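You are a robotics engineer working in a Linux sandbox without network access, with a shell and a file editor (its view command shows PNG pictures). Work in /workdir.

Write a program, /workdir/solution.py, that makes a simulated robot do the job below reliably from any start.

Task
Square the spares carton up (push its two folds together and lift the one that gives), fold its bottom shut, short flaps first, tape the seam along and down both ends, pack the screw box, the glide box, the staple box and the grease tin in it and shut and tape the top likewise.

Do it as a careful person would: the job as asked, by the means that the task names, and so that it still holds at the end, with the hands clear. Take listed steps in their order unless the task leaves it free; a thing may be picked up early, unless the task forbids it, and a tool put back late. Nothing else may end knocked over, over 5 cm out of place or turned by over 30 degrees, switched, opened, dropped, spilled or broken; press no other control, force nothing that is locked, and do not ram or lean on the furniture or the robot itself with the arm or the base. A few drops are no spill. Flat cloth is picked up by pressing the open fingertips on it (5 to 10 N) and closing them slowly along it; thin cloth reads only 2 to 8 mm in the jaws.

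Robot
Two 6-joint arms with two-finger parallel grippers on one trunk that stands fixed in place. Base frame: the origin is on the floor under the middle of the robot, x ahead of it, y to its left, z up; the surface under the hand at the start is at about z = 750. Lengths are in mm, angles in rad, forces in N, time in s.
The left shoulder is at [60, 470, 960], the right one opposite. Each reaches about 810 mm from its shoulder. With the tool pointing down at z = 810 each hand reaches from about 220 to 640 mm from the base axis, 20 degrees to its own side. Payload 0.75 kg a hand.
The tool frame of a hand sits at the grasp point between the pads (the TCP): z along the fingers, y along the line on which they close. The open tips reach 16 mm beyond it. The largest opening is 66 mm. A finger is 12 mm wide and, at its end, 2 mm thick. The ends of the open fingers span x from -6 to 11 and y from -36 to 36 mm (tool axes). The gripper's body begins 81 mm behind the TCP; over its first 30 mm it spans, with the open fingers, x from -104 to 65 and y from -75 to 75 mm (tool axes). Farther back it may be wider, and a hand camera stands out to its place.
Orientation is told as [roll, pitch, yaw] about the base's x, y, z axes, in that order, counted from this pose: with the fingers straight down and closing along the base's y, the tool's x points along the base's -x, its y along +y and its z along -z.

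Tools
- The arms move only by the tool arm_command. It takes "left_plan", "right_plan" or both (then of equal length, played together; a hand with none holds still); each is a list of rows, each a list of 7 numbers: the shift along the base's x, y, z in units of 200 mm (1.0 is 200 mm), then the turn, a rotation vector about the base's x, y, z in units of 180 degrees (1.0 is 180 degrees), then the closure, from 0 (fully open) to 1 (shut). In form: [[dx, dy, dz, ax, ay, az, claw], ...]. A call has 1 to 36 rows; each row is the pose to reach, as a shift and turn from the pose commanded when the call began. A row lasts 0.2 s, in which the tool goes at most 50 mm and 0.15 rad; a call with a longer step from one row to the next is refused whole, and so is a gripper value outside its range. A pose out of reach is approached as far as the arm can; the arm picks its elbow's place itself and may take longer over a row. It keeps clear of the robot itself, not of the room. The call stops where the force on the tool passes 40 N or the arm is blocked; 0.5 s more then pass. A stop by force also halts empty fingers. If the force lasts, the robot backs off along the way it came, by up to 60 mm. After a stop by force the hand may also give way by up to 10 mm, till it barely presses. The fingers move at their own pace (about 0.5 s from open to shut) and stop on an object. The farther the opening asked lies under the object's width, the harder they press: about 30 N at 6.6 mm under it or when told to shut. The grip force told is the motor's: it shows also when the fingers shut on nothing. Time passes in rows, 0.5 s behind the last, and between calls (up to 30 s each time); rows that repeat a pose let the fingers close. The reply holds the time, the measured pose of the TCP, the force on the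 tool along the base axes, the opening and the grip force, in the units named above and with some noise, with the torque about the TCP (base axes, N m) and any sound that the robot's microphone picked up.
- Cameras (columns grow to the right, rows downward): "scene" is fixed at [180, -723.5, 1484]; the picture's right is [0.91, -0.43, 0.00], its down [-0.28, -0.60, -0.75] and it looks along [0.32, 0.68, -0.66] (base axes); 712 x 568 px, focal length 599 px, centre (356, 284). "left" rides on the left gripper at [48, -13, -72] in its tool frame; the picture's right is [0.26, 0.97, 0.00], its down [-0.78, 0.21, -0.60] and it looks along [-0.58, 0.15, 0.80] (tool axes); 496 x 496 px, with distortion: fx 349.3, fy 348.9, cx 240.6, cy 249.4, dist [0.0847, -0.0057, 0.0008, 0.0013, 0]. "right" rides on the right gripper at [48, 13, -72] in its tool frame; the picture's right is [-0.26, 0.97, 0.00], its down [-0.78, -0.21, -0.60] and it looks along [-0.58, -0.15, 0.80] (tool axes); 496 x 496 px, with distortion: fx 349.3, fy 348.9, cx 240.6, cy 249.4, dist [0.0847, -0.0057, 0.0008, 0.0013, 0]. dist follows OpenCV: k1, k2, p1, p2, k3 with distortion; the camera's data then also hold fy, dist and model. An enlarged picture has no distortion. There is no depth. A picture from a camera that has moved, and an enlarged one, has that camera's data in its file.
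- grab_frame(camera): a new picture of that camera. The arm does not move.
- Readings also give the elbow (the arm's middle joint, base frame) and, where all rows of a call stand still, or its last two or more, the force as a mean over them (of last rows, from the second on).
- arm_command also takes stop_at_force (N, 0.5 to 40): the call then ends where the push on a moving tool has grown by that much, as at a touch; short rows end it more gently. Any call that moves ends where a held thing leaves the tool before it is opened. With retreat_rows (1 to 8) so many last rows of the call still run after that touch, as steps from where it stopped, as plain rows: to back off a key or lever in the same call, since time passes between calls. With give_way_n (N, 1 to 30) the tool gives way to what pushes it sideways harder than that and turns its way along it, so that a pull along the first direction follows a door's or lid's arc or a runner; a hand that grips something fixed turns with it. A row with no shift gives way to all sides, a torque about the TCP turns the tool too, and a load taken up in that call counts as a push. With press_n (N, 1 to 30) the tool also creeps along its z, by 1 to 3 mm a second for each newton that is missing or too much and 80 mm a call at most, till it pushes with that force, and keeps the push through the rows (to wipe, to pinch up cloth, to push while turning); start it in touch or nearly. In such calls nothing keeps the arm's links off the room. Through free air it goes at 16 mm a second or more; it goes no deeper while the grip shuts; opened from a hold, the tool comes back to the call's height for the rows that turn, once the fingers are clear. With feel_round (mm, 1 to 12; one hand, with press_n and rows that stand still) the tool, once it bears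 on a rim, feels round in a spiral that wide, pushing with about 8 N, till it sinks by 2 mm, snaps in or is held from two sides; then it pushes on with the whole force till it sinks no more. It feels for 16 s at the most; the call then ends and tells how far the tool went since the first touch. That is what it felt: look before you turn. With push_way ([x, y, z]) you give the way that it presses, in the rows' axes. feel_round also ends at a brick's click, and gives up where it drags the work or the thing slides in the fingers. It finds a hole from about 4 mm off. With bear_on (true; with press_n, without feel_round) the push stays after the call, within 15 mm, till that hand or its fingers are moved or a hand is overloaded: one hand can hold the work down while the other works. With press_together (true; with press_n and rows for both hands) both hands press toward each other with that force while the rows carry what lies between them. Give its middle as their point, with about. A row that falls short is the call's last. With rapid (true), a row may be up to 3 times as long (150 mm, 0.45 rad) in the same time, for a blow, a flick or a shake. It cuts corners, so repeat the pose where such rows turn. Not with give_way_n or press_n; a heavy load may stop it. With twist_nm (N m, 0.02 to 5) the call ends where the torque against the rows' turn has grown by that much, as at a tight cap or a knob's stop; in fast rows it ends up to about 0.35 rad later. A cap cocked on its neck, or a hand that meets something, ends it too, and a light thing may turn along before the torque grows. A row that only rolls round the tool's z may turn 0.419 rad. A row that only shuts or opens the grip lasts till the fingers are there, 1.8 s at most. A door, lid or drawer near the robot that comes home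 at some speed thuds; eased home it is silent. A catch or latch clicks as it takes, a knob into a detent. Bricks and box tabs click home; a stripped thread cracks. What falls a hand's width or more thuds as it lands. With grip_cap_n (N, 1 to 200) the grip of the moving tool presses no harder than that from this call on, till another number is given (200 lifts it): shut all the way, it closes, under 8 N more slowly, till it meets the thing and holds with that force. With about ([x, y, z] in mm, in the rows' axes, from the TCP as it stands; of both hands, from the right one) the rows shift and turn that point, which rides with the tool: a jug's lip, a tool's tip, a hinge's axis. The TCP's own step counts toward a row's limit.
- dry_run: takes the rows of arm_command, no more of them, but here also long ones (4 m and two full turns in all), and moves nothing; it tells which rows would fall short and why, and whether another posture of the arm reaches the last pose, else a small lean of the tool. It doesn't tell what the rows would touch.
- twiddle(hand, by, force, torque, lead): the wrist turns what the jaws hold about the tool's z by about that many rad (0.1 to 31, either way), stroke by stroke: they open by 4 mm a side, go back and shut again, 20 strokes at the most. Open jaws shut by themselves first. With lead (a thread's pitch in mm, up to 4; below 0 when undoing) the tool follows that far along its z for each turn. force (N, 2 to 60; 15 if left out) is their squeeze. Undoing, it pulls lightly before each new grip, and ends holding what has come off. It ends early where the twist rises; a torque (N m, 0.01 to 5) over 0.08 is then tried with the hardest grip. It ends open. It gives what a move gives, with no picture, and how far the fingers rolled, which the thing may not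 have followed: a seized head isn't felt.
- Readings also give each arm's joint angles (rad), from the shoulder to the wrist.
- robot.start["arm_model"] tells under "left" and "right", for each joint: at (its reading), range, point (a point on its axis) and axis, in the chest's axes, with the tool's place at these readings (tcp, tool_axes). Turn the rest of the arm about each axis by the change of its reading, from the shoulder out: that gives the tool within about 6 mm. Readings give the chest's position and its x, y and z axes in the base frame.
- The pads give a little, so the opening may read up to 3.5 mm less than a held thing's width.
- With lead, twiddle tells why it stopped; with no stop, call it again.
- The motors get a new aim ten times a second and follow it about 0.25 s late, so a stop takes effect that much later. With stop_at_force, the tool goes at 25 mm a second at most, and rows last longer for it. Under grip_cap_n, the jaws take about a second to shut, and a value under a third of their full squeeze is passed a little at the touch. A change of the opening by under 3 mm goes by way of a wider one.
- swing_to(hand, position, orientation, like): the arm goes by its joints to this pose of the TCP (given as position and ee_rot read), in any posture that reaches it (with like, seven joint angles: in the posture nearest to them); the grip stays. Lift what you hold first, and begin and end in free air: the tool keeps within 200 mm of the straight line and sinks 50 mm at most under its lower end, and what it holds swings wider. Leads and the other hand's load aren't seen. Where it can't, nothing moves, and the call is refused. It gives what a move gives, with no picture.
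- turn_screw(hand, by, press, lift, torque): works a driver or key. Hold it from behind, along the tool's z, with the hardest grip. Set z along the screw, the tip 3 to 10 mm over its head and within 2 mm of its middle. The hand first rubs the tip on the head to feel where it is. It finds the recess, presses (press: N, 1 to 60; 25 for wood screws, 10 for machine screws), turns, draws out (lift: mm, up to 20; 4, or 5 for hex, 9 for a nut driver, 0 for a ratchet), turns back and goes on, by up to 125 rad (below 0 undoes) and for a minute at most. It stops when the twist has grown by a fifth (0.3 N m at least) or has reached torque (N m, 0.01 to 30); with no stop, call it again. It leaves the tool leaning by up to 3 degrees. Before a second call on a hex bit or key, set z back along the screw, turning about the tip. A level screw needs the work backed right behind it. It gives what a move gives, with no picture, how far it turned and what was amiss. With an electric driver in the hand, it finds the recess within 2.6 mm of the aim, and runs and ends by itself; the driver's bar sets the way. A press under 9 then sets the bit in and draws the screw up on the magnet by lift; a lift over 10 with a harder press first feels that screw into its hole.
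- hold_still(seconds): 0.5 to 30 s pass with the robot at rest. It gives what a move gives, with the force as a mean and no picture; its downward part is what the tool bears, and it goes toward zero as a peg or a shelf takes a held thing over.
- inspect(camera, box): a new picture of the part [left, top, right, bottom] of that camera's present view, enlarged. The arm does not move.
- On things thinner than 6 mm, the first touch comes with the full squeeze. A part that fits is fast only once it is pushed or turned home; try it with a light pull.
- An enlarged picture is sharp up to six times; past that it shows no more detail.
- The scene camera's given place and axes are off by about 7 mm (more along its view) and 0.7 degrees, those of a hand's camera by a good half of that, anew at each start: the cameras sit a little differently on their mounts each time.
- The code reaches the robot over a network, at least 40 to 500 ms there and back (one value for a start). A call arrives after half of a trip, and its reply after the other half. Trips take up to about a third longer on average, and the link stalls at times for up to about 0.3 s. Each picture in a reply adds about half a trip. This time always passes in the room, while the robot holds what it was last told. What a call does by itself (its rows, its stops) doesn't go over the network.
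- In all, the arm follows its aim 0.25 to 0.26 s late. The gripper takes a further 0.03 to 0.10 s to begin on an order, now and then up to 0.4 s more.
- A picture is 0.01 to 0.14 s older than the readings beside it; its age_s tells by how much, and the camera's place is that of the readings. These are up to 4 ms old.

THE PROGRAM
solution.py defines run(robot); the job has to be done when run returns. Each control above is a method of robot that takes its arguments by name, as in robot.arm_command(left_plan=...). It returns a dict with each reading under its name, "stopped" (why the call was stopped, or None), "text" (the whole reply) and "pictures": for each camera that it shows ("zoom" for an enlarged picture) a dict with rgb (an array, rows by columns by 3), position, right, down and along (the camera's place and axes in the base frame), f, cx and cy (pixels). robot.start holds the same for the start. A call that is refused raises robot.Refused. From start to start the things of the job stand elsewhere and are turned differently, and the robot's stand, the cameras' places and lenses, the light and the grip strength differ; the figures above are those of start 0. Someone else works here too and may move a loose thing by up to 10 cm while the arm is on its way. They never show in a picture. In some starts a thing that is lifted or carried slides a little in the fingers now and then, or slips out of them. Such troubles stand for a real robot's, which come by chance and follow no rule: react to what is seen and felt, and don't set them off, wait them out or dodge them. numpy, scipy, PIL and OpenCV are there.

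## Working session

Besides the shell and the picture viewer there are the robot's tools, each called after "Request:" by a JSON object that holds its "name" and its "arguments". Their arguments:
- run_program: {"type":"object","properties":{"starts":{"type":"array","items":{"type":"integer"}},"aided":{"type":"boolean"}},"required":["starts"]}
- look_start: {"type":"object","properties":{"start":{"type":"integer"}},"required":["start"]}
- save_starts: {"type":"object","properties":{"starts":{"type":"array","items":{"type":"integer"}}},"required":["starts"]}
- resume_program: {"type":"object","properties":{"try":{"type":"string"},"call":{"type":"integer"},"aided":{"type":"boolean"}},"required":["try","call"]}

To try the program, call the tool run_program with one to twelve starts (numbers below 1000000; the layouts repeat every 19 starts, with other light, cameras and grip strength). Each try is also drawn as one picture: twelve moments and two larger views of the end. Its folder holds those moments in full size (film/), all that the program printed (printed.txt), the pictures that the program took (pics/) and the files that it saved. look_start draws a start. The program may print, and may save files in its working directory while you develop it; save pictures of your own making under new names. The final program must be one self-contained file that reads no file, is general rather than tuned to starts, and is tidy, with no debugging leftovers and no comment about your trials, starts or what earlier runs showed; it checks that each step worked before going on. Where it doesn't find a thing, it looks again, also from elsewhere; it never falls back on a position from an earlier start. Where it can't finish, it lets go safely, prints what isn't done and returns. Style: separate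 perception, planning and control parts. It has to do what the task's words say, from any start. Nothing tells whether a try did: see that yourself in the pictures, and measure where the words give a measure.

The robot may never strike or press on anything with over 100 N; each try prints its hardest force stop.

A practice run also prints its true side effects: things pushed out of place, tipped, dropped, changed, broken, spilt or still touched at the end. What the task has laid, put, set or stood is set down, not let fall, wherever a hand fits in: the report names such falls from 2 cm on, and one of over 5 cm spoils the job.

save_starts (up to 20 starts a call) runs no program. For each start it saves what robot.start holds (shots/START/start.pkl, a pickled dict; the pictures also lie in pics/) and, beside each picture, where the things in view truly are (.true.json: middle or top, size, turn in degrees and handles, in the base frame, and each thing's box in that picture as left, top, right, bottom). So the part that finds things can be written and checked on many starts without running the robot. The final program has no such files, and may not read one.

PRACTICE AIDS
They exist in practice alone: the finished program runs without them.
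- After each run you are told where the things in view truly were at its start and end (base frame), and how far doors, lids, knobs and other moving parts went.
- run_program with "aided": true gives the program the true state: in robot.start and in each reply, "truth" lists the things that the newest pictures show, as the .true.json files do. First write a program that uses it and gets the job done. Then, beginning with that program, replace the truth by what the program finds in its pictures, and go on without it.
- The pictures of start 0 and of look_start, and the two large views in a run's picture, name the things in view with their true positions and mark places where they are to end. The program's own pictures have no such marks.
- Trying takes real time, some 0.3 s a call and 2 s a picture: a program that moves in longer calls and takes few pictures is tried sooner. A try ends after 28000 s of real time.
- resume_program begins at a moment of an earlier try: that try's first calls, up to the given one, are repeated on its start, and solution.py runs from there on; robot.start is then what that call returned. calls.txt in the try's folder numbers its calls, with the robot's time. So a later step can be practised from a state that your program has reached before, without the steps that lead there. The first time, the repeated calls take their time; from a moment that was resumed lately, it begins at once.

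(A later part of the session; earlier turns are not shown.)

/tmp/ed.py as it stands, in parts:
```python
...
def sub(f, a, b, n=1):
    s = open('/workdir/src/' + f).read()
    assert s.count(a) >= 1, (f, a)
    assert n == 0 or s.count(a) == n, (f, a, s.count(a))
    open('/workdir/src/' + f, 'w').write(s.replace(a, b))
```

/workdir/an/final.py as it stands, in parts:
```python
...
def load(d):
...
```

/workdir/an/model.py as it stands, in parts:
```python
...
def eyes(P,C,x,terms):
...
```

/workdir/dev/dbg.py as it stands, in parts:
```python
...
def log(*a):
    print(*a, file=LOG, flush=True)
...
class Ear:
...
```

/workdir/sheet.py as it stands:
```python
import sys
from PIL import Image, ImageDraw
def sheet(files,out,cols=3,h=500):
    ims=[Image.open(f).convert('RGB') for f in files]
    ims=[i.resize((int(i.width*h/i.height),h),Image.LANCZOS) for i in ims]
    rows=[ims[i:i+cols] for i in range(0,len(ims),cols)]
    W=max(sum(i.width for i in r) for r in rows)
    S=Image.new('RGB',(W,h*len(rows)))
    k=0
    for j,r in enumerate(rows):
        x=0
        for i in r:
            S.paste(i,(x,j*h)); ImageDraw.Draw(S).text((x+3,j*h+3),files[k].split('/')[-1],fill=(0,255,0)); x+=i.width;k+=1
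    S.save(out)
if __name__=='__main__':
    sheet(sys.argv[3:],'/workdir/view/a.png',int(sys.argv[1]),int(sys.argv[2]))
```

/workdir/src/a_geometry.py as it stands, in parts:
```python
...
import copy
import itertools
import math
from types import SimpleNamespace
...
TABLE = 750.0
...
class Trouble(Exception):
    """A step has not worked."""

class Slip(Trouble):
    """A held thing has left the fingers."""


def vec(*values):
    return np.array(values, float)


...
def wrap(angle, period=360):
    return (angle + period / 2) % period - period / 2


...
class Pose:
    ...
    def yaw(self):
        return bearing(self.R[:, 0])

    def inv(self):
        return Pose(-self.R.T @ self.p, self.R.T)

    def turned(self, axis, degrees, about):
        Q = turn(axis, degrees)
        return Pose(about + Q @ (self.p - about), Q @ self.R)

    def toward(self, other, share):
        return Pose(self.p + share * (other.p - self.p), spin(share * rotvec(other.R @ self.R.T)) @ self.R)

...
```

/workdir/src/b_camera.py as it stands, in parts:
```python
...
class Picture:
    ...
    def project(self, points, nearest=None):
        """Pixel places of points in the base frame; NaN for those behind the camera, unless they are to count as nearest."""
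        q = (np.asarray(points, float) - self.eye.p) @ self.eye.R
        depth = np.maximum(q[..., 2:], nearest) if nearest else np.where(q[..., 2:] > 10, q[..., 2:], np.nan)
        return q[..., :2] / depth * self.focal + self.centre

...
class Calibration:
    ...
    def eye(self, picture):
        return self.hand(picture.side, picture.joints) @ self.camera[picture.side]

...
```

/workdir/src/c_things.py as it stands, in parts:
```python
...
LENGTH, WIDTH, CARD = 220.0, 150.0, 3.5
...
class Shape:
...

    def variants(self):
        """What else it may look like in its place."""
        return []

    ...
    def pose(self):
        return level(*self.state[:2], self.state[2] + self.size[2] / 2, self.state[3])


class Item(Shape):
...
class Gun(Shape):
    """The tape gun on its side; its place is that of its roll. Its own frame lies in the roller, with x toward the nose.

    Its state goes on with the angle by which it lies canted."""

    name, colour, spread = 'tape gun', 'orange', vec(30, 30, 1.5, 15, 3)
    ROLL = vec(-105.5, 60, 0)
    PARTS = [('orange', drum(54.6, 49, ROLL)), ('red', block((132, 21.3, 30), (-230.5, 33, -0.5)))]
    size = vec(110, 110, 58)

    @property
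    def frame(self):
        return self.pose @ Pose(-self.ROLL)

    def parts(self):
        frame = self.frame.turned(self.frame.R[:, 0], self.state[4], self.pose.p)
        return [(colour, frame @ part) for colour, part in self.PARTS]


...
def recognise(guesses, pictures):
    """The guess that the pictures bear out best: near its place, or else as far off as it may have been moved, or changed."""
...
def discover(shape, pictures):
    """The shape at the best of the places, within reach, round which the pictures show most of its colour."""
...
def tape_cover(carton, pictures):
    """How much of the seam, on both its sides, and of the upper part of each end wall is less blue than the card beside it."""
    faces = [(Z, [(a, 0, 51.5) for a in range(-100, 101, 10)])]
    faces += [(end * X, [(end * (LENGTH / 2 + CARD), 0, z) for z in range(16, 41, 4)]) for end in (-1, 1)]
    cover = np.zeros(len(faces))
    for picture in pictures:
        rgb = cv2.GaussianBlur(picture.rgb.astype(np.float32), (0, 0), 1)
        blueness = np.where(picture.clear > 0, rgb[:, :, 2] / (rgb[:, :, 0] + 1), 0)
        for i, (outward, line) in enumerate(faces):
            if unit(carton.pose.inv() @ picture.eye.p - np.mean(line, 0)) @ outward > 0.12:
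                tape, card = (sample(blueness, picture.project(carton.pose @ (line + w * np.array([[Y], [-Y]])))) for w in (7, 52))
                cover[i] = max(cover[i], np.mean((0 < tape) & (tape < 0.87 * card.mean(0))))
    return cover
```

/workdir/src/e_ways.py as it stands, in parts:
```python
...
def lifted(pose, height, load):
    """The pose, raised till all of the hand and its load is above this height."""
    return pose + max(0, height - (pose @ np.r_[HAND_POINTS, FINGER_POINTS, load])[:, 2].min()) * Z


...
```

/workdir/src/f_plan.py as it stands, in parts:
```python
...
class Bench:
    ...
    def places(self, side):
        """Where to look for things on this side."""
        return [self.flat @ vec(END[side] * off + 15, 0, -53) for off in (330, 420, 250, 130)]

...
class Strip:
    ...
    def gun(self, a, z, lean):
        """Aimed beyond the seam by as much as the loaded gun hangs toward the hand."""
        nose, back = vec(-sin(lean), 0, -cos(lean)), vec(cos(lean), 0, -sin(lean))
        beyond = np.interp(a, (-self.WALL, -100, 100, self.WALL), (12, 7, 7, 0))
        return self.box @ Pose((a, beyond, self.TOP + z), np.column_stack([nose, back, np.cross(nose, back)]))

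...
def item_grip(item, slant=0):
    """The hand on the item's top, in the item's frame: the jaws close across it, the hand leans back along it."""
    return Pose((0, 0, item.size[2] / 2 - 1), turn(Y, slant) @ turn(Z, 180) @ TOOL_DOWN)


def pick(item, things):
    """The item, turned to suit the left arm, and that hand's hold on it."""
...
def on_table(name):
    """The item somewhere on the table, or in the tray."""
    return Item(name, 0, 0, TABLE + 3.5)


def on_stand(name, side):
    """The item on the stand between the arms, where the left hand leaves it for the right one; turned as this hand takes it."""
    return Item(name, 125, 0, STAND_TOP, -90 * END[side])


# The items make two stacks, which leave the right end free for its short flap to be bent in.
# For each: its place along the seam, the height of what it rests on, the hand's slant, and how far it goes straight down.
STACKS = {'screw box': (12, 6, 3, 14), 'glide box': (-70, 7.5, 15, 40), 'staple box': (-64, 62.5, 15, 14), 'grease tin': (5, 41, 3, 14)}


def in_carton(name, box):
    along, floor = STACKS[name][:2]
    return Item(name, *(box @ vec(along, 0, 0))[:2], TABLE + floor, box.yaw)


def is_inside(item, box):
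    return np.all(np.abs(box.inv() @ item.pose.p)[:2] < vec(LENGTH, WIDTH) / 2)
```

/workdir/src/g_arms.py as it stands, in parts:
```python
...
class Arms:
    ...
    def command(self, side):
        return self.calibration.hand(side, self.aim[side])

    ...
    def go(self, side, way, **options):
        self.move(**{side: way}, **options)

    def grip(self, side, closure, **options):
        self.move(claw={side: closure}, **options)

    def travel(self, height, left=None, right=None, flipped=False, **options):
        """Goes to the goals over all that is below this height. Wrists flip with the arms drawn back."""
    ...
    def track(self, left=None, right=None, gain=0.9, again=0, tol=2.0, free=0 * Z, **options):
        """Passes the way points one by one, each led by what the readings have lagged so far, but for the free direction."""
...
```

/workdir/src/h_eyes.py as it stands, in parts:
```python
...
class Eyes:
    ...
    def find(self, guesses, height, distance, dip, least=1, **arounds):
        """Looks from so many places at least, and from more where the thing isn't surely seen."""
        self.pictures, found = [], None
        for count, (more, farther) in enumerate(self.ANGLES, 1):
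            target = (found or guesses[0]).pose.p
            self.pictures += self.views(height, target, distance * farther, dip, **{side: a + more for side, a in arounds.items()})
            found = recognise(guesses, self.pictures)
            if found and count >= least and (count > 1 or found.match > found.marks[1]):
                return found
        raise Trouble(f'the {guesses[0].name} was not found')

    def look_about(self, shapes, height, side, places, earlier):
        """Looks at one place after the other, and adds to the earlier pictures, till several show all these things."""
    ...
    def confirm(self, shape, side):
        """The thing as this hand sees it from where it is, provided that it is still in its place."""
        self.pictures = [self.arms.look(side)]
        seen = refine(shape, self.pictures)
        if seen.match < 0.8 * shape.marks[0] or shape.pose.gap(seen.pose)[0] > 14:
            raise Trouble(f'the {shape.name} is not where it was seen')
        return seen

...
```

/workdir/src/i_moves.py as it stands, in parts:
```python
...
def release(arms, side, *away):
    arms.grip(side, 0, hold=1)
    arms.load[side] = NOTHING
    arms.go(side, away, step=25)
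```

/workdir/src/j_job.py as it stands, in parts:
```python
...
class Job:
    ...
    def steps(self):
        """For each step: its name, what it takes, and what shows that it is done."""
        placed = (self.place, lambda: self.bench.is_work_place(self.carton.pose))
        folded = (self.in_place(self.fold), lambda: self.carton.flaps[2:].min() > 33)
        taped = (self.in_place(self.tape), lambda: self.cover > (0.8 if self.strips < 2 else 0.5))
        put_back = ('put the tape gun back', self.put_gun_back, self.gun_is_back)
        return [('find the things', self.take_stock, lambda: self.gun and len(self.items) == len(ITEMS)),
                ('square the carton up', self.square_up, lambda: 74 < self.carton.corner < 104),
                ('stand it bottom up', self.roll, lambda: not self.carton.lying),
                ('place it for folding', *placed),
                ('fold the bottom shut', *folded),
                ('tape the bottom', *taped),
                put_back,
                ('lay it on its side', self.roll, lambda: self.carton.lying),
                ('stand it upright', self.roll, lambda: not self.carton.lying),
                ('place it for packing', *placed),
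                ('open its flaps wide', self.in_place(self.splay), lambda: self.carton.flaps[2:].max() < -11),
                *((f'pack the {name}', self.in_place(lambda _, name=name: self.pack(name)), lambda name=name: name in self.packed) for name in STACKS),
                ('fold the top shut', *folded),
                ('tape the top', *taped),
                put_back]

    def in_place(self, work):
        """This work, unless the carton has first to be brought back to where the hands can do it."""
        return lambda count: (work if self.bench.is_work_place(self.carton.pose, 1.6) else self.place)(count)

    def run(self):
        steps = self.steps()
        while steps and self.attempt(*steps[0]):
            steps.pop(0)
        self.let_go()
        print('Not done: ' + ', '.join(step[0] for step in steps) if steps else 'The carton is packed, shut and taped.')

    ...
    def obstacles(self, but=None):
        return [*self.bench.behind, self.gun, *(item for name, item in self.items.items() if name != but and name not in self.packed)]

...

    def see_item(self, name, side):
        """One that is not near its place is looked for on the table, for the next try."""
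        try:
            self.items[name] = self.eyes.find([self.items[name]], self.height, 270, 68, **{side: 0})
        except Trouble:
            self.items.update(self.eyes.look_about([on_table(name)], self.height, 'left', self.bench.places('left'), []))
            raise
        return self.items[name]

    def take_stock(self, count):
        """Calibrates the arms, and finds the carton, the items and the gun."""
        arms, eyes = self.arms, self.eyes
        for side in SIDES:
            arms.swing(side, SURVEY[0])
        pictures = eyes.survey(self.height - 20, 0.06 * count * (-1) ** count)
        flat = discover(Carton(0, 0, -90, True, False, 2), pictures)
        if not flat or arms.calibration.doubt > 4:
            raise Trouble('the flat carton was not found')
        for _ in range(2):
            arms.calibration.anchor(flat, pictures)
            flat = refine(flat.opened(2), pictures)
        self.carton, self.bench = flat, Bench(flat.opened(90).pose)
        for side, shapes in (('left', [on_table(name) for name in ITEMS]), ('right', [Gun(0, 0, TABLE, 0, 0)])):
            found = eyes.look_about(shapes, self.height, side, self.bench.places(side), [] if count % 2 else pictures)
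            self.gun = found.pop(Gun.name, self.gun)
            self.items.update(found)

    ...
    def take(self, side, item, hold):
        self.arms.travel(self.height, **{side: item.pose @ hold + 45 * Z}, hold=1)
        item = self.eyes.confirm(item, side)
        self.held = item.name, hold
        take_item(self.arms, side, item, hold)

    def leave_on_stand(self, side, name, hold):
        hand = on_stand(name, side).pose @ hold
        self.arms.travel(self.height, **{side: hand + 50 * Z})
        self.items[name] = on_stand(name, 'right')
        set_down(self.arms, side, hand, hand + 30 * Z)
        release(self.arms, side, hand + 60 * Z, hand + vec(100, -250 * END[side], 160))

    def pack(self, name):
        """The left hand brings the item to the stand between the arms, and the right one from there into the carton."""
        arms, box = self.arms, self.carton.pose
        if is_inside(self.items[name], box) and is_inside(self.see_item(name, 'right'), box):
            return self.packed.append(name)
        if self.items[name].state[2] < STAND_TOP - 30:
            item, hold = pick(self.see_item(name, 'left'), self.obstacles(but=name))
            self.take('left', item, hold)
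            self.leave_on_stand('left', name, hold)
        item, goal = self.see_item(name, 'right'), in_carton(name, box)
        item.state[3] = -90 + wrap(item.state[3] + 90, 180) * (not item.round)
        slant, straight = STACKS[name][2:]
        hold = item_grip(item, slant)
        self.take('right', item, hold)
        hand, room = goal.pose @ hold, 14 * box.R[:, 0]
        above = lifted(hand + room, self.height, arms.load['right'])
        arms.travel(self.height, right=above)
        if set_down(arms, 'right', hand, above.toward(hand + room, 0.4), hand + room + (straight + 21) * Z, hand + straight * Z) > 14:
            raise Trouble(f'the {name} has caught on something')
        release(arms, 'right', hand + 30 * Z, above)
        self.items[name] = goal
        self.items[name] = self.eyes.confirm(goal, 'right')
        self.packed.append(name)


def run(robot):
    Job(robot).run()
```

View /workdir/view/b.png

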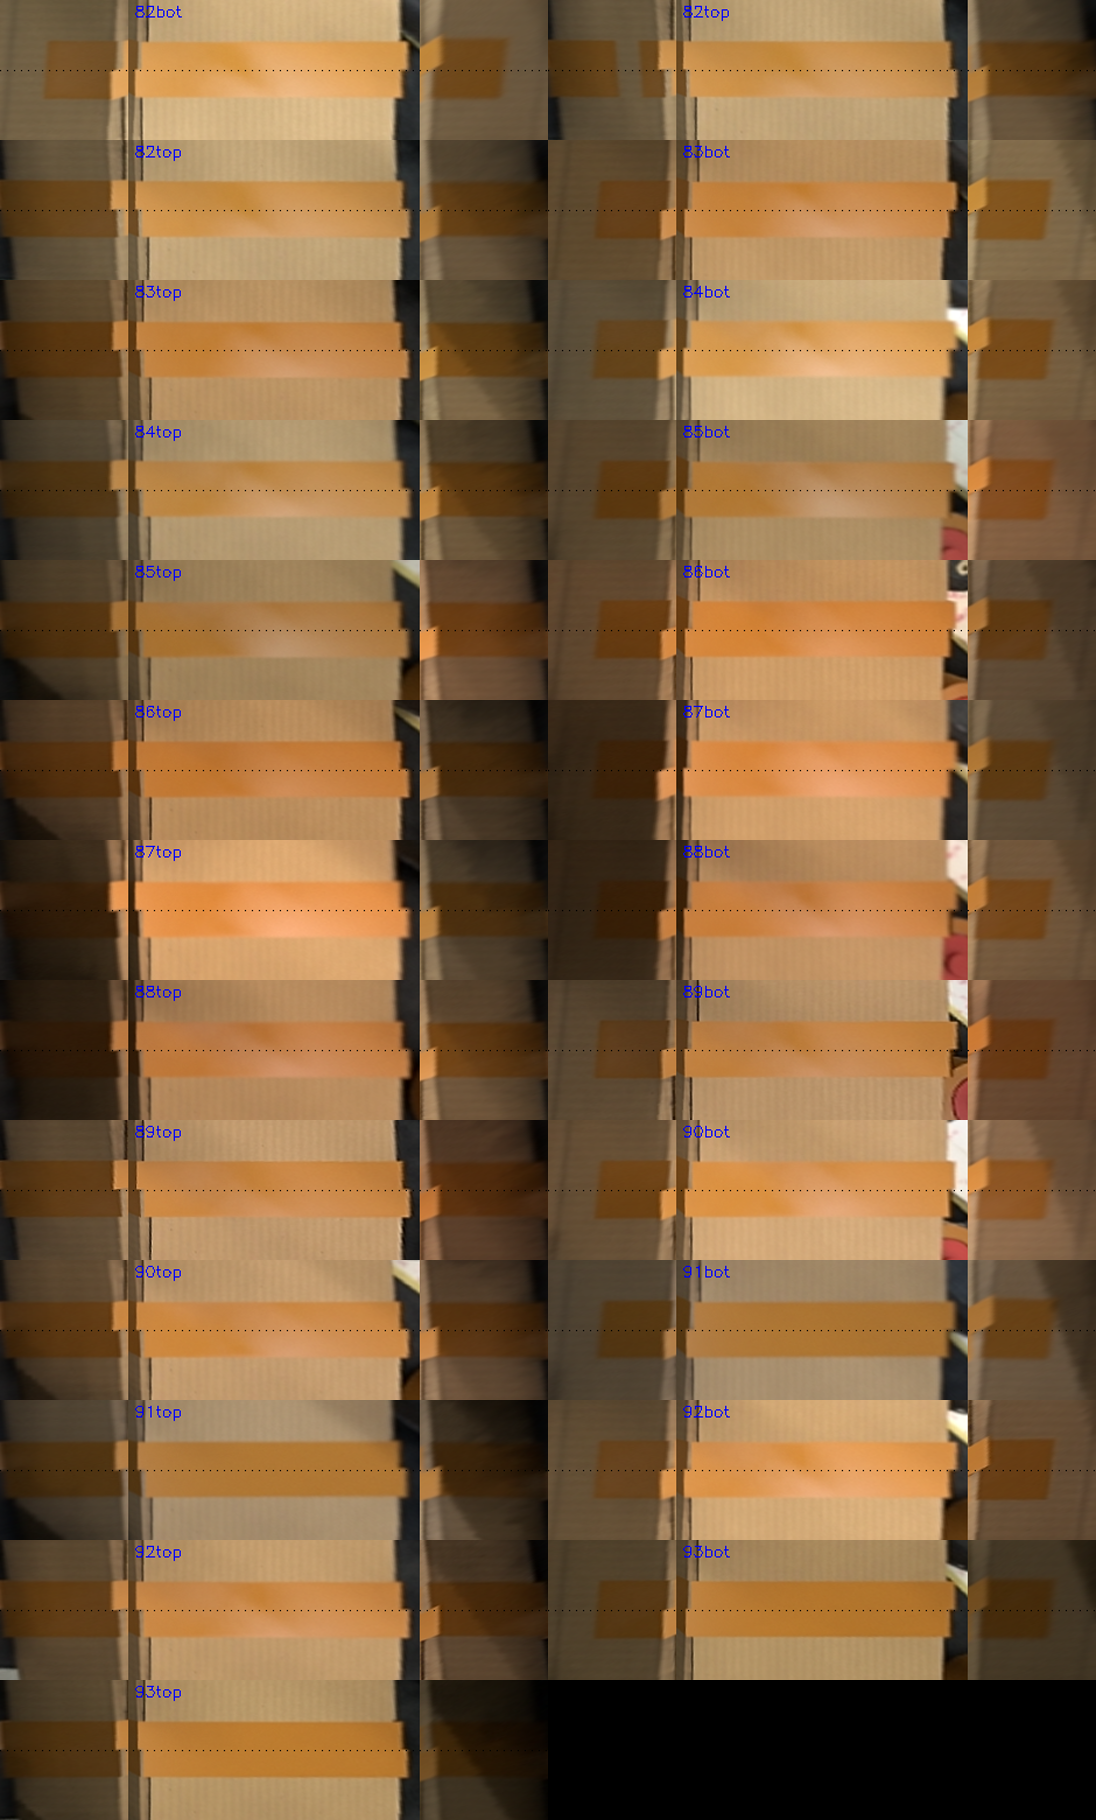

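View /workdir/view/a.png

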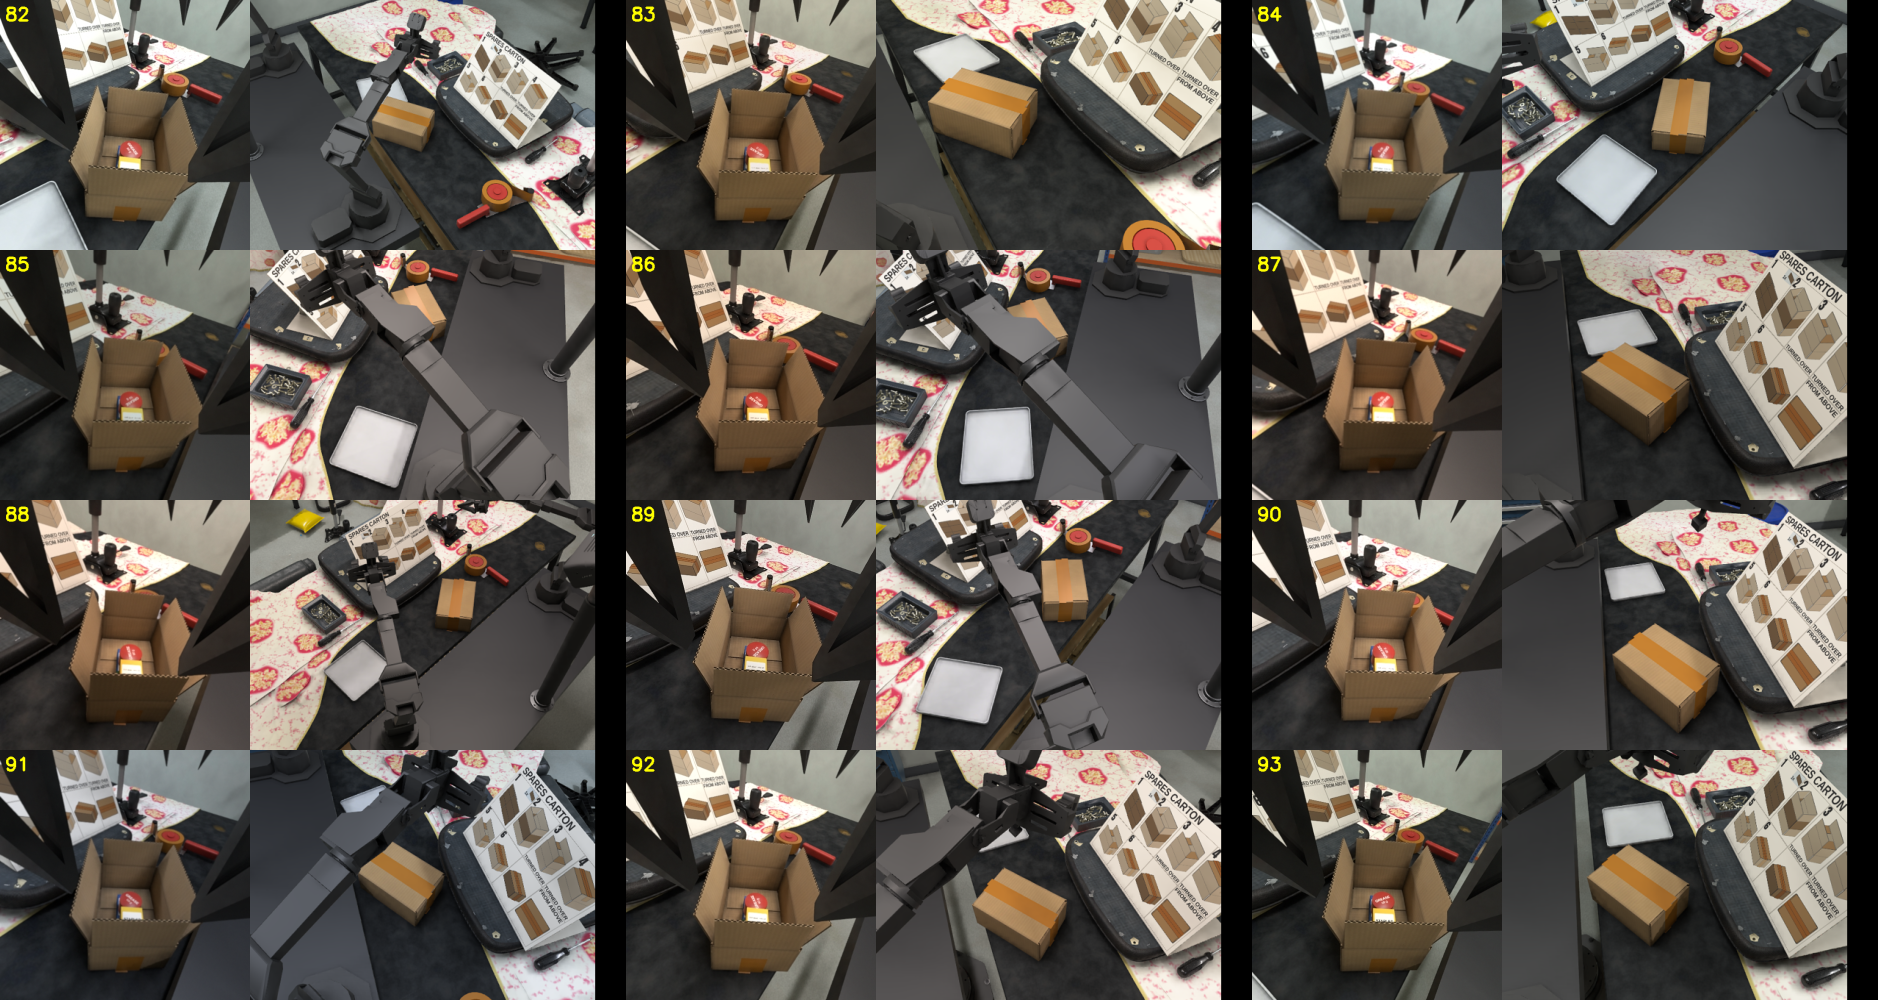

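```bash
cd /workdir; cat > /tmp/m.py <<'E'
from lib import *
sys.path.insert(0,'an'); import final
for s in (83,93):
    d=f'runs/089_start{s}'; P,B=final.load(d); g=discover(Gun(0,0,TABLE,0,0),P[:18]); print(s,g.state)
    for p in P[18:]:
        if p.side=='right' and p.eye.p[1]<-330 and p.eye.R[2,2]<-.7 and np.abs(p.project(g.pose.p)-248).max()<260:
            f=recognise([g],[p]); print('  ',p.call,f and (f.state.round(),round(f.match,2)))
E
./py /tmp/m.py; ls runs/089_start93/pics | grep png | tail -14 | tr '\n' ' '; sed -n 485,512p runs/089_start93/calls.txt | tr '\n' ';'
```

```text
83 [ 442.84 -622.1   750.69   -0.27   -0.55]
   167 (array([ 442., -622.,  751.,   -0.,   -2.]), np.float64(0.86))
   232 (array([ 446., -629.,  751.,   -4.,   -2.]), np.float64(0.86))
   540 (array([ 446., -629.,  751.,   -4.,   -2.]), np.float64(0.87))
   560 (array([ 446., -637.,  750.,   -1.,   -2.]), np.float64(0.86))
   620 (array([ 448., -635.,  750.,   -6.,   -1.]), np.float64(0.87))
93 [ 448.46 -521.98  749.97    0.01   -1.1 ]
   162 (array([ 448., -522.,  750.,   -0.,   -1.]), np.float64(0.85))
   228 (array([ 455., -527.,  750.,   -3.,   -4.]), np.float64(0.88))
   531 (array([ 454., -527.,  750.,   -3.,   -4.]), np.float64(0.83))
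   594 (array([ 414., -530.,  750.,  -35.,    0.]), np.float64(0.77))
   596 (array([ 414., -530.,  749.,  -35.,    1.]), np.float64(0.85))
   619 (array([ 451., -528.,  749.,   -4.,   -1.]), np.float64(0.89))
529_right.png 531_right.png 535_right.png 544_left.png 546_left.png 548_left.png 591_left.png 592_right.png 594_right.png 596_right.png 598_right.png 616_left.png 617_right.png 619_right.png 485 1048.3 s arm_command;486 1052.2 s arm_command;487 1056.8 s arm_command;488 1058.5 s arm_command;489 1066.7 s arm_command;490 1069.9 s arm_command;491 1073.0 s arm_command;492 1073.4 s grab_frame;493 1076.8 s arm_command;494 1077.1 s grab_frame;495 1080.5 s arm_command;496 1080.9 s grab_frame;497 1086.5 s arm_command;498 1089.5 s arm_command;499 1090.7 s arm_command;500 1092.2 s arm_command;501 1094.3 s arm_command;502 1096.2 s arm_command;503 1097.6 s arm_command;504 1099.5 s arm_command;505 1102.6 s arm_command;506 1106.3 s arm_command;507 1107.9 s arm_command;508 1110.2 s arm_command;509 1112.1 s arm_command;510 1116.8 s arm_command;511 1120.7 s arm_command;512 1121.9 s arm_command;
```

```bash
cd /workdir && sed -n 513,542p runs/089_start93/calls.txt | sed 's/ s arm_command//' | tr '\n' ';'; echo; echo; tail -22 runs/089_start92/calls.txt | sed 's/ s arm_command//' | tr '\n' ';'; ls runs/089_start93/film; rm -f view/a.png; python3 sheet.py 4 330 runs/089_start93/pics/531_right.png runs/089_start93/pics/535_right.png runs/089_start93/pics/544_left.png runs/089_start93/pics/594_right.png
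```

```text
513 1123.7;514 1125.2;515 1127.2;516 1134.4;517 1136.3;518 1137.8;519 1139.4;520 1141.1;521 1142.7;522 1144.6;523 1146.4;524 1148.9;525 1156.8;526 1160.3;527 1161.5;528 1163.3;529 1164.4;530 1165.4 s swing_to;531 1170.3;532 1171.4;533 1172.5 s swing_to;534 1180.0;535 1182.4;536 1187.2;537 1187.5 s grab_frame;538 1188.1 s grab_frame;539 1195.4;540 1195.8 s grab_frame;541 1198.1;542 1198.4 s grab_frame;

530 1075.0;531 1076.8;532 1078.5;533 1080.8;534 1087.8;535 1091.3;536 1092.4;537 1093.7;538 1095.0;539 1096.3;540 1100.2;541 1102.6;542 1103.9;543 1110.8;544 1115.7;545 1115.9 s grab_frame;546 1116.2 s grab_frame;547 1124.2;548 1124.4 s grab_frame;549 1126.3;550 1131.1;551 1135.4;00_0s.png
01_41s.png
02_98s.png
03_143s.png
04_216s.png
05_308s.png
06_442s.png
07_613s.png
08_842s.png
09_983s.png
10_1149s.png
11_1279s.png
```

View /workdir/view/a.png

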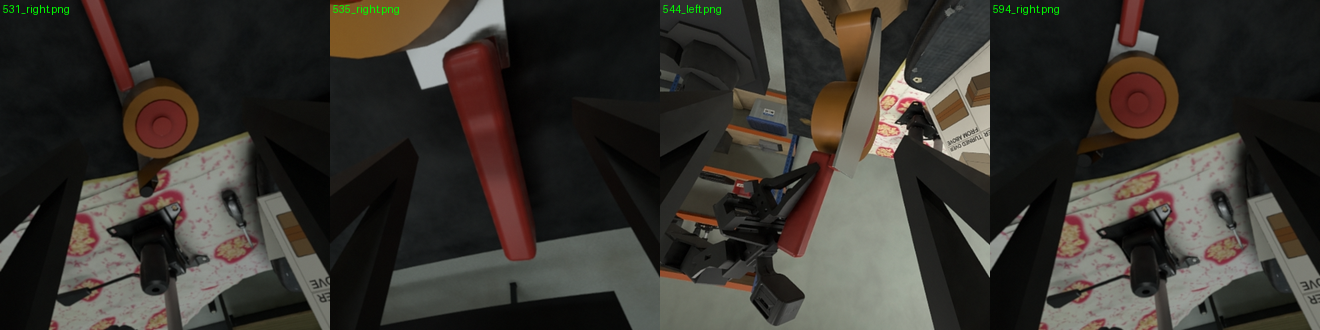

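```bash
cd /workdir && cat > /tmp/e.py <<'E'
from ed import sub
sub('a_geometry.py','''class Slip(Trouble):''','''class Unseen(Trouble):
    """A thing is not where it was looked for."""


class Slip(Trouble):''',1)
sub('h_eyes.py',"""raise Trouble(f'the {guesses[0].name} was not found')""","""raise Unseen(f'the {guesses[0].name} was not found')""",1)
sub('h_eyes.py',"""raise Trouble(f'the {shape.name} is not where""","""raise Unseen(f'the {shape.name} is not where""",1)
s=open('src/j_job.py').read()
a=s.index('    def see_item('); b=s.index('    def take_stock')
s=s[:a]+'''    def see_item(self, name):
        """Looks where it should be, and then in the carton, on the stand and all over the table."""
        box = self.carton.pose
        for guess in (self.items[name], in_carton(name, box), on_stand(name, 'right'), None):
            guess = guess or self.eyes.look_about([on_table(name)], self.height, 'left', self.bench.places('left'), []).get(name)
            if guess:
                guesses = [guess] + [guess.lowered_to(CARTON_FLOOR)] * is_inside(guess, box)
                with contextlib.suppress(Unseen):
                    self.items[name] = self.eyes.find(guesses, self.height, 270, 68, **{hand_for(guess, box): 0})
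                    return self.items[name]
        raise Unseen(f'the {name} was not found')

'''+s[b:]
a=s.index('    def pack('); b=s.index('\n\ndef run(')
s=s[:a]+'''    def pack(self, name, count):
        """The left hand brings the item to the stand between the arms, and the right one from there into the carton."""
        box = self.carton.pose
        item, goal, slack = self.see_item(name), in_carton(name, box), 1 + count / 4
        if hand_for(item, box) == 'left':
            self.take('left', *pick(item, self.obstacles(but=name)))
            self.leave_on_stand('left', *self.held)
            item = self.see_item(name)
        if hand_for(item, box) == 'right' and not is_at(item, goal, slack):
            self.stow(item.turned_toward(box.yaw if is_inside(item, box) else -90), goal)
        if is_at(self.items[name], goal, slack):
            self.packed.append(name)

    def stow(self, item, goal):
        arms, (slant, room, straight) = self.arms, STACKS[item.name][2:]
        hold = item_grip(item, slant)
        self.take('right', item, hold)
        hand = goal.pose @ hold
        beside = hand + room * goal.pose.R[:, 0]
        above = lifted(beside, self.height, arms.load['right'])
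        arms.travel(self.height, right=above)
        self.items[item.name] = goal
        if set_down(arms, 'right', hand, above.toward(beside, 0.4), beside + (straight + 21) * Z, hand + straight * Z) > 14:
            raise Trouble(f'the {item.name} has caught on something')
        release(arms, 'right', hand + 30 * Z, above)
        self.items[item.name] = self.eyes.confirm(goal, 'right')
'''+s[b:]
open('src/j_job.py','w').write(s)
sub('j_job.py','''self.in_place(lambda _, name=name: self.pack(name))''','''self.in_place(functools.partial(self.pack, name))''',1)
sub('a_geometry.py','import itertools\n','import functools\nimport itertools\n',1)
sub('j_job.py','(0.8 if self.strips < 2','(0.9 if self.strips < 2',1)
sub('c_things.py','for z in range(16, 41, 4)','for z in range(12, 41, 4)',1)
sub('c_things.py','''    def variants(self):
        """The edge of a label''','''    def lowered_to(self, floor):
        return Item(self.name, *self.state[:2], floor, self.state[3])

    def turned_toward(self, yaw):
        """The same item, told by that one of its like sides which lies nearest to this yaw."""
        return Item(self.name, *self.state[:3], yaw + (0 if self.round else wrap(self.state[3] - yaw, 180)))

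    def variants(self):
        """The edge of a label''',1)
sub('c_things.py',"""'tape gun', 'orange', vec(30, 30, 1.5, 15, 3)
""","""'tape gun', 'orange', vec(30, 30, 1.5, 15, 3)
    turns = range(-80, 81, 10)
""",1)
s=open('src/f_plan.py').read()
a=s.index('# For each: its place along the seam')
s=s[:a]+'''# For each: its place along the seam, the height of what it rests on, the hand's slant,
# how far to the right of its place it is brought in, and how far it goes straight down at last.
STACKS = {'screw box': (12, 6, 3, 0, 14), 'glide box': (-70, 7.5, 15, 6, 40),
          'staple box': (-64, 62.5, 15, 8, 14), 'grease tin': (5, 41, 3, 14, 14)}
CARTON_FLOOR = TABLE + 6


def in_carton(name, box):
    along, floor = STACKS[name][:2]
    return Item(name, *(box @ vec(along, 0, 0))[:2], TABLE + floor, box.yaw)


def is_inside(item, box):
    return bool(np.all(np.abs(box.inv() @ item.pose.p)[:2] < vec(LENGTH, WIDTH) / 2))


def is_at(item, goal, slack):
    miss = goal.pose.inv() @ item.turned_toward(goal.pose.yaw).pose
    return np.all(np.abs([*miss.p, miss.yaw]) < slack * vec(7, 12, 7, 10))


def hand_for(item, box):
    """The left hand fetches from its side of the table, and the right one from everywhere else."""
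    return 'left' if item.state[2] < TABLE + 30 and item.state[1] > -120 and not is_inside(item, box) else 'right'
'''
open('src/f_plan.py','w').write(s)
E
./py /tmp/e.py; cat > /tmp/w2.py <<'E'
TLOG=0
DROPS={('screw box','left'):45,('screw box','right'):50,('glide box','right'):58,('staple box','right'):40,('grease tin','right'):45}
_sd=set_down
def set_down(arms,side,hand,*approach):
    h=DROPS.pop((Ear.job.held[0],side),None)
    if h is None: return _sd(arms,side,hand,*approach)
    way=[p for p in approach if p.p[2]>hand.p[2]+h]; nxt=[p for p in approach if p.p[2]<=hand.p[2]+h][0]
    arms.track(**{side:way+[nxt+(hand.p[2]+h-nxt.p[2])*Z+(Ear.job.carton.pose.R@vec(7,5,0))*(side=='right')*(Ear.job.held[0]!='glide box')]},step=20,free=Z)
    arms.grip(side,0); log('   (test: dropped)'); arms.go(side,arms.command(side)+60*Z); arms.grip(side,1); raise Slip('test drop')
_pg=put_gun; GUNS=[35]
def put_gun(arms,height,gun,hold):
    if GUNS: gun=gun.turned(Z,GUNS.pop(),gun@vec(-141,50,0)); log('   (test: gun turned)')
    return _pg(arms,height,gun,hold)
E
./b.sh dev/spy.py /tmp/w2.py && echo built; cp /tmp/w2.py dev/drops.py
```

```text
built
```

Request:
{"name": "run_program", "arguments": {"starts": [94,95,96], "aided": true}}

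```text
start 94: the program ran to its end; ended at 770 s after 360 calls; force stops 1, the hardest at 40 N; side effects: order screws is still touched; picture: runs/090_start94/film.png
truly, at the start (base frame, mm): spares carton middle [404.0, -136.0, 752.0], turned -107.0 degrees; screw box middle [449.0, 282.0, 771.0], turned 109.0 degrees; spares carton inside top [363.0, -124.0, 828.0], turned -107.0 degrees; glide box middle [321.0, 334.0, 781.0], turned 109.0 degrees; staple box middle [417.0, 368.0, 768.0], turned 109.0 degrees; grease tin middle [351.0, 247.0, 774.0], turned 109.0 degrees; spares carton left wall middle [414.0, -103.0, 758.0], turned to 2.0 degrees (shut 90.0, open 0.0); spares carton left bottom flap middle [336.0, -78.0, 758.0], turned to 0.0 degrees (shut 90.0, open 0.0); spares carton left top flap middle [493.0, -128.0, 758.0], turned to 0.0 degrees (shut 90.0, open 0.0); spares carton front bottom flap middle [321.0, -110.0, 752.0], turned to 0.0 degrees (shut 90.0, open 0.0); spares carton front top flap middle [486.0, -162.0, 752.0], turned to 0.0 degrees (shut 90.0, open 0.0); spares carton back wall middle [359.0, -279.0, 761.0], turned to 178.0 degrees (shut 90.0, open 0.0); spares carton back bottom flap middle [276.0, -253.0, 761.0], turned to 0.0 degrees (shut 90.0, open 0.0); spares carton back top flap middle [441.0, -305.0, 761.0], turned to 0.0 degrees (shut 90.0, open 0.0); spares carton right wall middle [348.0, -313.0, 754.0], turned to 2.0 degrees (shut 90.0, open 0.0); spares carton right bottom flap middle [269.0, -288.0, 754.0], turned to -0.0 degrees (shut 90.0, open 0.0)
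truly, at the end (base frame, mm): spares carton middle [420.0, -101.0, 800.0], turned -53.0 degrees; spares carton inside top [359.0, -147.0, 758.0], turned -53.0 degrees; glide box middle [321.0, 334.0, 781.0], turned 109.0 degrees; staple box middle [417.0, 368.0, 768.0], turned 109.0 degrees; grease tin middle [351.0, 247.0, 774.0], turned 109.0 degrees; spares carton right top flap middle [428.0, -238.0, 882.0], turned to 0.2 degrees (shut 90.0, open 0.0); spares carton back top flap middle [292.0, -204.0, 884.0], turned to -17.3 degrees (shut 90.0, open 0.0); spares carton front top flap middle [430.0, -93.0, 884.0], turned to -19.0 degrees (shut 90.0, open 0.0); spares carton left top flap middle [293.0, -60.0, 882.0], turned to 0.1 degrees (shut 90.0, open 0.0)
truly, parts that move: spares carton left wall turns from 90 (shut) to 0 (open) degrees: 2 at the start, 2 to 135 on the way, 88.1 at the end; spares carton left bottom flap turns from 90 (shut) to 0 (open) degrees: 0 at the start, 0 to 158 on the way, 89.8 at the end; spares carton left top flap turns from 90 (shut) to 0 (open) degrees: 0 at the start, 0 to 0.1 on the way, 0.1 at the end; spares carton front bottom flap turns from 90 (shut) to 0 (open) degrees: 0 at the start, 0 to 90.3 on the way, 90.1 at the end; spares carton front top flap turns from 90 (shut) to 0 (open) degrees: 0 at the start, -43.3 to 1.7 on the way, -19 at the end; spares carton back wall turns from 90 (shut) to 0 (open) degrees: 178 at the start, 45 to 178 on the way, 91.9 at the end; spares carton back bottom flap turns from 90 (shut) to 0 (open) degrees: 0 at the start, 0 to 90.3 on the way, 90 at the end; spares carton back top flap turns from 90 (shut) to 0 (open) degrees: 0 at the start, -40.5 to 3.3 on the way, -17.3 at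 the end
Trouble on try 2 to put the tape gun back: the tape gun is not where it was seen
Trouble on try 1 to pack the screw box: the left hand does not hold it
Trouble on try 2 to pack the screw box: test drop
Trouble on try 3 to pack the screw box: stopped in row 18 (right hand): the force on the tool passed its limit at 40 N (the readings are from after the stop) (hand on the other arm); the commanded pose is now the measured one
Not done: pack the screw box, pack the glide box, pack the staple box, pack the grease tin, fold the top shut, tape the top, put the tape gun back

start 95: the program ran to its end; ended at 532 s after 247 calls; force stops 0; side effects: none; picture: runs/090_start95/film.png
truly, at the start (base frame, mm): spares carton middle [442.0, -150.0, 752.0], turned -101.0 degrees; screw box middle [449.0, 157.0, 771.0], turned 64.0 degrees; spares carton inside top [401.0, -142.0, 828.0], turned -101.0 degrees; glide box middle [397.0, 285.0, 781.0], turned 64.0 degrees; staple box middle [488.0, 240.0, 768.0], turned 64.0 degrees; grease tin middle [356.0, 203.0, 774.0], turned 64.0 degrees; spares carton left bottom flap middle [368.0, -100.0, 758.0], turned to 0.0 degrees (shut 90.0, open 0.0); spares carton front bottom flap middle [357.0, -133.0, 752.0], turned to 0.0 degrees (shut 90.0, open 0.0); spares carton left wall middle [449.0, -115.0, 758.0], turned to 2.0 degrees (shut 90.0, open 0.0); spares carton back bottom flap middle [329.0, -280.0, 761.0], turned to 0.0 degrees (shut 90.0, open 0.0); picking tray middle [423.0, 221.0, 757.0], turned 64.0 degrees; spares carton back wall middle [413.0, -297.0, 761.0], turned to 178.0 degrees (shut 90.0, open 0.0); spares carton right bottom flap middle [326.0, -316.0, 754.0], turned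 to -0.0 degrees (shut 90.0, open 0.0); spares carton left top flap middle [530.0, -131.0, 758.0], turned to 0.0 degrees (shut 90.0, open 0.0); spares carton front top flap middle [527.0, -166.0, 752.0], turned to 0.0 degrees (shut 90.0, open 0.0); spares carton right wall middle [407.0, -332.0, 754.0], turned to 2.0 degrees (shut 90.0, open 0.0)
truly, at the end (base frame, mm): spares carton middle [317.0, -204.0, 874.0], turned -53.0 degrees; screw box middle [449.0, 157.0, 771.0], turned 64.0 degrees; spares carton inside top [378.0, -157.0, 916.0], turned -53.0 degrees; glide box middle [397.0, 285.0, 781.0], turned 64.0 degrees; staple box middle [488.0, 240.0, 768.0], turned 64.0 degrees; grease tin middle [356.0, 203.0, 774.0], turned 64.0 degrees; spares carton right bottom flap middle [424.0, -217.0, 918.0], turned to 90.0 degrees (shut 90.0, open 0.0); spares carton front bottom flap middle [347.0, -181.0, 922.0], turned to 90.2 degrees (shut 90.0, open 0.0); spares carton back bottom flap middle [411.0, -136.0, 922.0], turned to 90.3 degrees (shut 90.0, open 0.0); spares carton left bottom flap middle [334.0, -100.0, 918.0], turned to 90.1 degrees (shut 90.0, open 0.0); spares carton right wall middle [447.0, -247.0, 874.0], turned to 88.8 degrees (shut 90.0, open 0.0); spares carton back wall middle [441.0, -113.0, 874.0], turned to 91.2 degrees (shut 90.0, open 0.0); spares carton left wall middle [311.0, -70.0, 874.0], turned to 88.8 degrees (shut 90.0, open 0.0)
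truly, parts that move: spares carton left bottom flap turns from 90 (shut) to 0 (open) degrees: 0 at the start, 0 to 158.1 on the way, 90.1 at the end; spares carton front bottom flap turns from 90 (shut) to 0 (open) degrees: 0 at the start, -1.4 to 90.3 on the way, 90.2 at the end; spares carton left wall turns from 90 (shut) to 0 (open) degrees: 2 at the start, 2 to 135 on the way, 88.8 at the end; spares carton back bottom flap turns from 90 (shut) to 0 (open) degrees: 0 at the start, -1.5 to 90.3 on the way, 90.3 at the end; spares carton back wall turns from 90 (shut) to 0 (open) degrees: 178 at the start, 45 to 178 on the way, 91.2 at the end; spares carton right bottom flap turns from 90 (shut) to 0 (open) degrees: -0 at the start, -0 to 158.7 on the way, 90 at the end; spares carton left top flap turns from 90 (shut) to 0 (open) degrees: 0 at the start, 0 to 0 on the way, 0 at the end; spares carton front top flap turns from 90 (shut) to 0 (open) degrees: 0 at the start, -1.2 to 1.8 on the way, 0.1 at the end
Trouble on try 1 to put the tape gun back: the tape gun was not found
Trouble on try 2 to put the tape gun back: the tape gun was not found
Trouble on try 3 to put the tape gun back: the tape gun was not found
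Trouble on try 4 to put the tape gun back: the tape gun was not found
Not done: put the tape gun back, lay it on its side, stand it upright, place it for packing, open its flaps wide, pack the screw box, pack the glide box, pack the staple box, pack the grease tin, fold the top shut, tape the top, put the tape gun back

start 96: the program ran to its end; ended at 623 s after 293 calls; force stops 0; side effects: none; picture: runs/090_start96/film.png
truly, at the start (base frame, mm): spares carton middle [429.0, -150.0, 752.0], turned -90.0 degrees; screw box middle [361.0, 214.0, 771.0], turned -26.0 degrees; spares carton inside top [387.0, -150.0, 828.0], turned -90.0 degrees; glide box middle [489.0, 268.0, 781.0], turned -26.0 degrees; staple box middle [445.0, 176.0, 768.0], turned -26.0 degrees; grease tin middle [406.0, 308.0, 774.0], turned -26.0 degrees; picking tray middle [425.0, 241.0, 757.0], turned -26.0 degrees; spares carton front bottom flap middle [343.0, -150.0, 752.0], turned to 0.0 degrees (shut 90.0, open 0.0); spares carton left bottom flap middle [347.0, -115.0, 758.0], turned to 0.0 degrees (shut 90.0, open 0.0); spares carton left wall middle [429.0, -115.0, 758.0], turned to 2.0 degrees (shut 90.0, open 0.0); spares carton back bottom flap middle [343.0, -300.0, 761.0], turned to 0.0 degrees (shut 90.0, open 0.0); spares carton back wall middle [429.0, -300.0, 761.0], turned to 178.0 degrees (shut 90.0, open 0.0); spares carton left top flap middle [512.0, -115.0, 758.0], turned to 0.0 degrees (shut 90.0, open 0.0); spares carton front top flap middle [516.0, -150.0, 752.0], turned to 0.0 degrees (shut 90.0, open 0.0); spares carton back top flap middle [516.0, -300.0, 761.0], turned to 0.0 degrees (shut 90.0, open 0.0); cross-head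 screwdriver middle [666.0, 150.0, 764.0], turned -95.0 degrees
truly, at the end (base frame, mm): spares carton middle [314.0, -206.0, 874.0], turned -51.0 degrees; screw box middle [361.0, 214.0, 771.0], turned -26.0 degrees; spares carton inside top [374.0, -158.0, 916.0], turned -51.0 degrees; glide box middle [489.0, 268.0, 781.0], turned -26.0 degrees; staple box middle [445.0, 176.0, 768.0], turned -26.0 degrees; grease tin middle [406.0, 308.0, 774.0], turned -26.0 degrees; spares carton back bottom flap middle [408.0, -138.0, 922.0], turned to 90.3 degrees (shut 90.0, open 0.0); spares carton front bottom flap middle [344.0, -182.0, 922.0], turned to 90.2 degrees (shut 90.0, open 0.0); spares carton left bottom flap middle [328.0, -104.0, 918.0], turned to 90.2 degrees (shut 90.0, open 0.0); spares carton right wall middle [446.0, -247.0, 874.0], turned to 87.4 degrees (shut 90.0, open 0.0); spares carton back wall middle [438.0, -114.0, 874.0], turned to 92.6 degrees (shut 90.0, open 0.0); spares carton left wall middle [306.0, -73.0, 874.0], turned to 87.4 degrees (shut 90.0, open 0.0)
truly, parts that move: spares carton front bottom flap turns from 90 (shut) to 0 (open) degrees: 0 at the start, 0 to 90.4 on the way, 90.2 at the end; spares carton left bottom flap turns from 90 (shut) to 0 (open) degrees: 0 at the start, 0 to 155.9 on the way, 90.2 at the end; spares carton left wall turns from 90 (shut) to 0 (open) degrees: 2 at the start, 2 to 135 on the way, 87.4 at the end; spares carton back bottom flap turns from 90 (shut) to 0 (open) degrees: 0 at the start, 0 to 90.4 on the way, 90.3 at the end; spares carton back wall turns from 90 (shut) to 0 (open) degrees: 178 at the start, 45 to 178 on the way, 92.6 at the end; spares carton left top flap turns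 from 90 (shut) to 0 (open) degrees: 0 at the start, 0 to 0 on the way, 0 at the end; spares carton front top flap turns from 90 (shut) to 0 (open) degrees: 0 at the start, -0.4 to 5.3 on the way, 1.3 at the end; spares carton back top flap turns from 90 (shut) to 0 (open) degrees: 0 at the start, -1 to 3 on the way, 1.2 at the end
Trouble on try 1 to square the carton up: the fold has not given
Trouble on try 1 to put the tape gun back: the tape gun was not found
Trouble on try 2 to put the tape gun back: the tape gun was not found
Trouble on try 4 to put the tape gun back: the tape gun was not found
Not done: put the tape gun back, lay it on its side, stand it upright, place it for packing, open its flaps wide, pack the screw box, pack the glide box, pack the staple box, pack the grease tin, fold the top shut, tape the top, put the tape gun back
```

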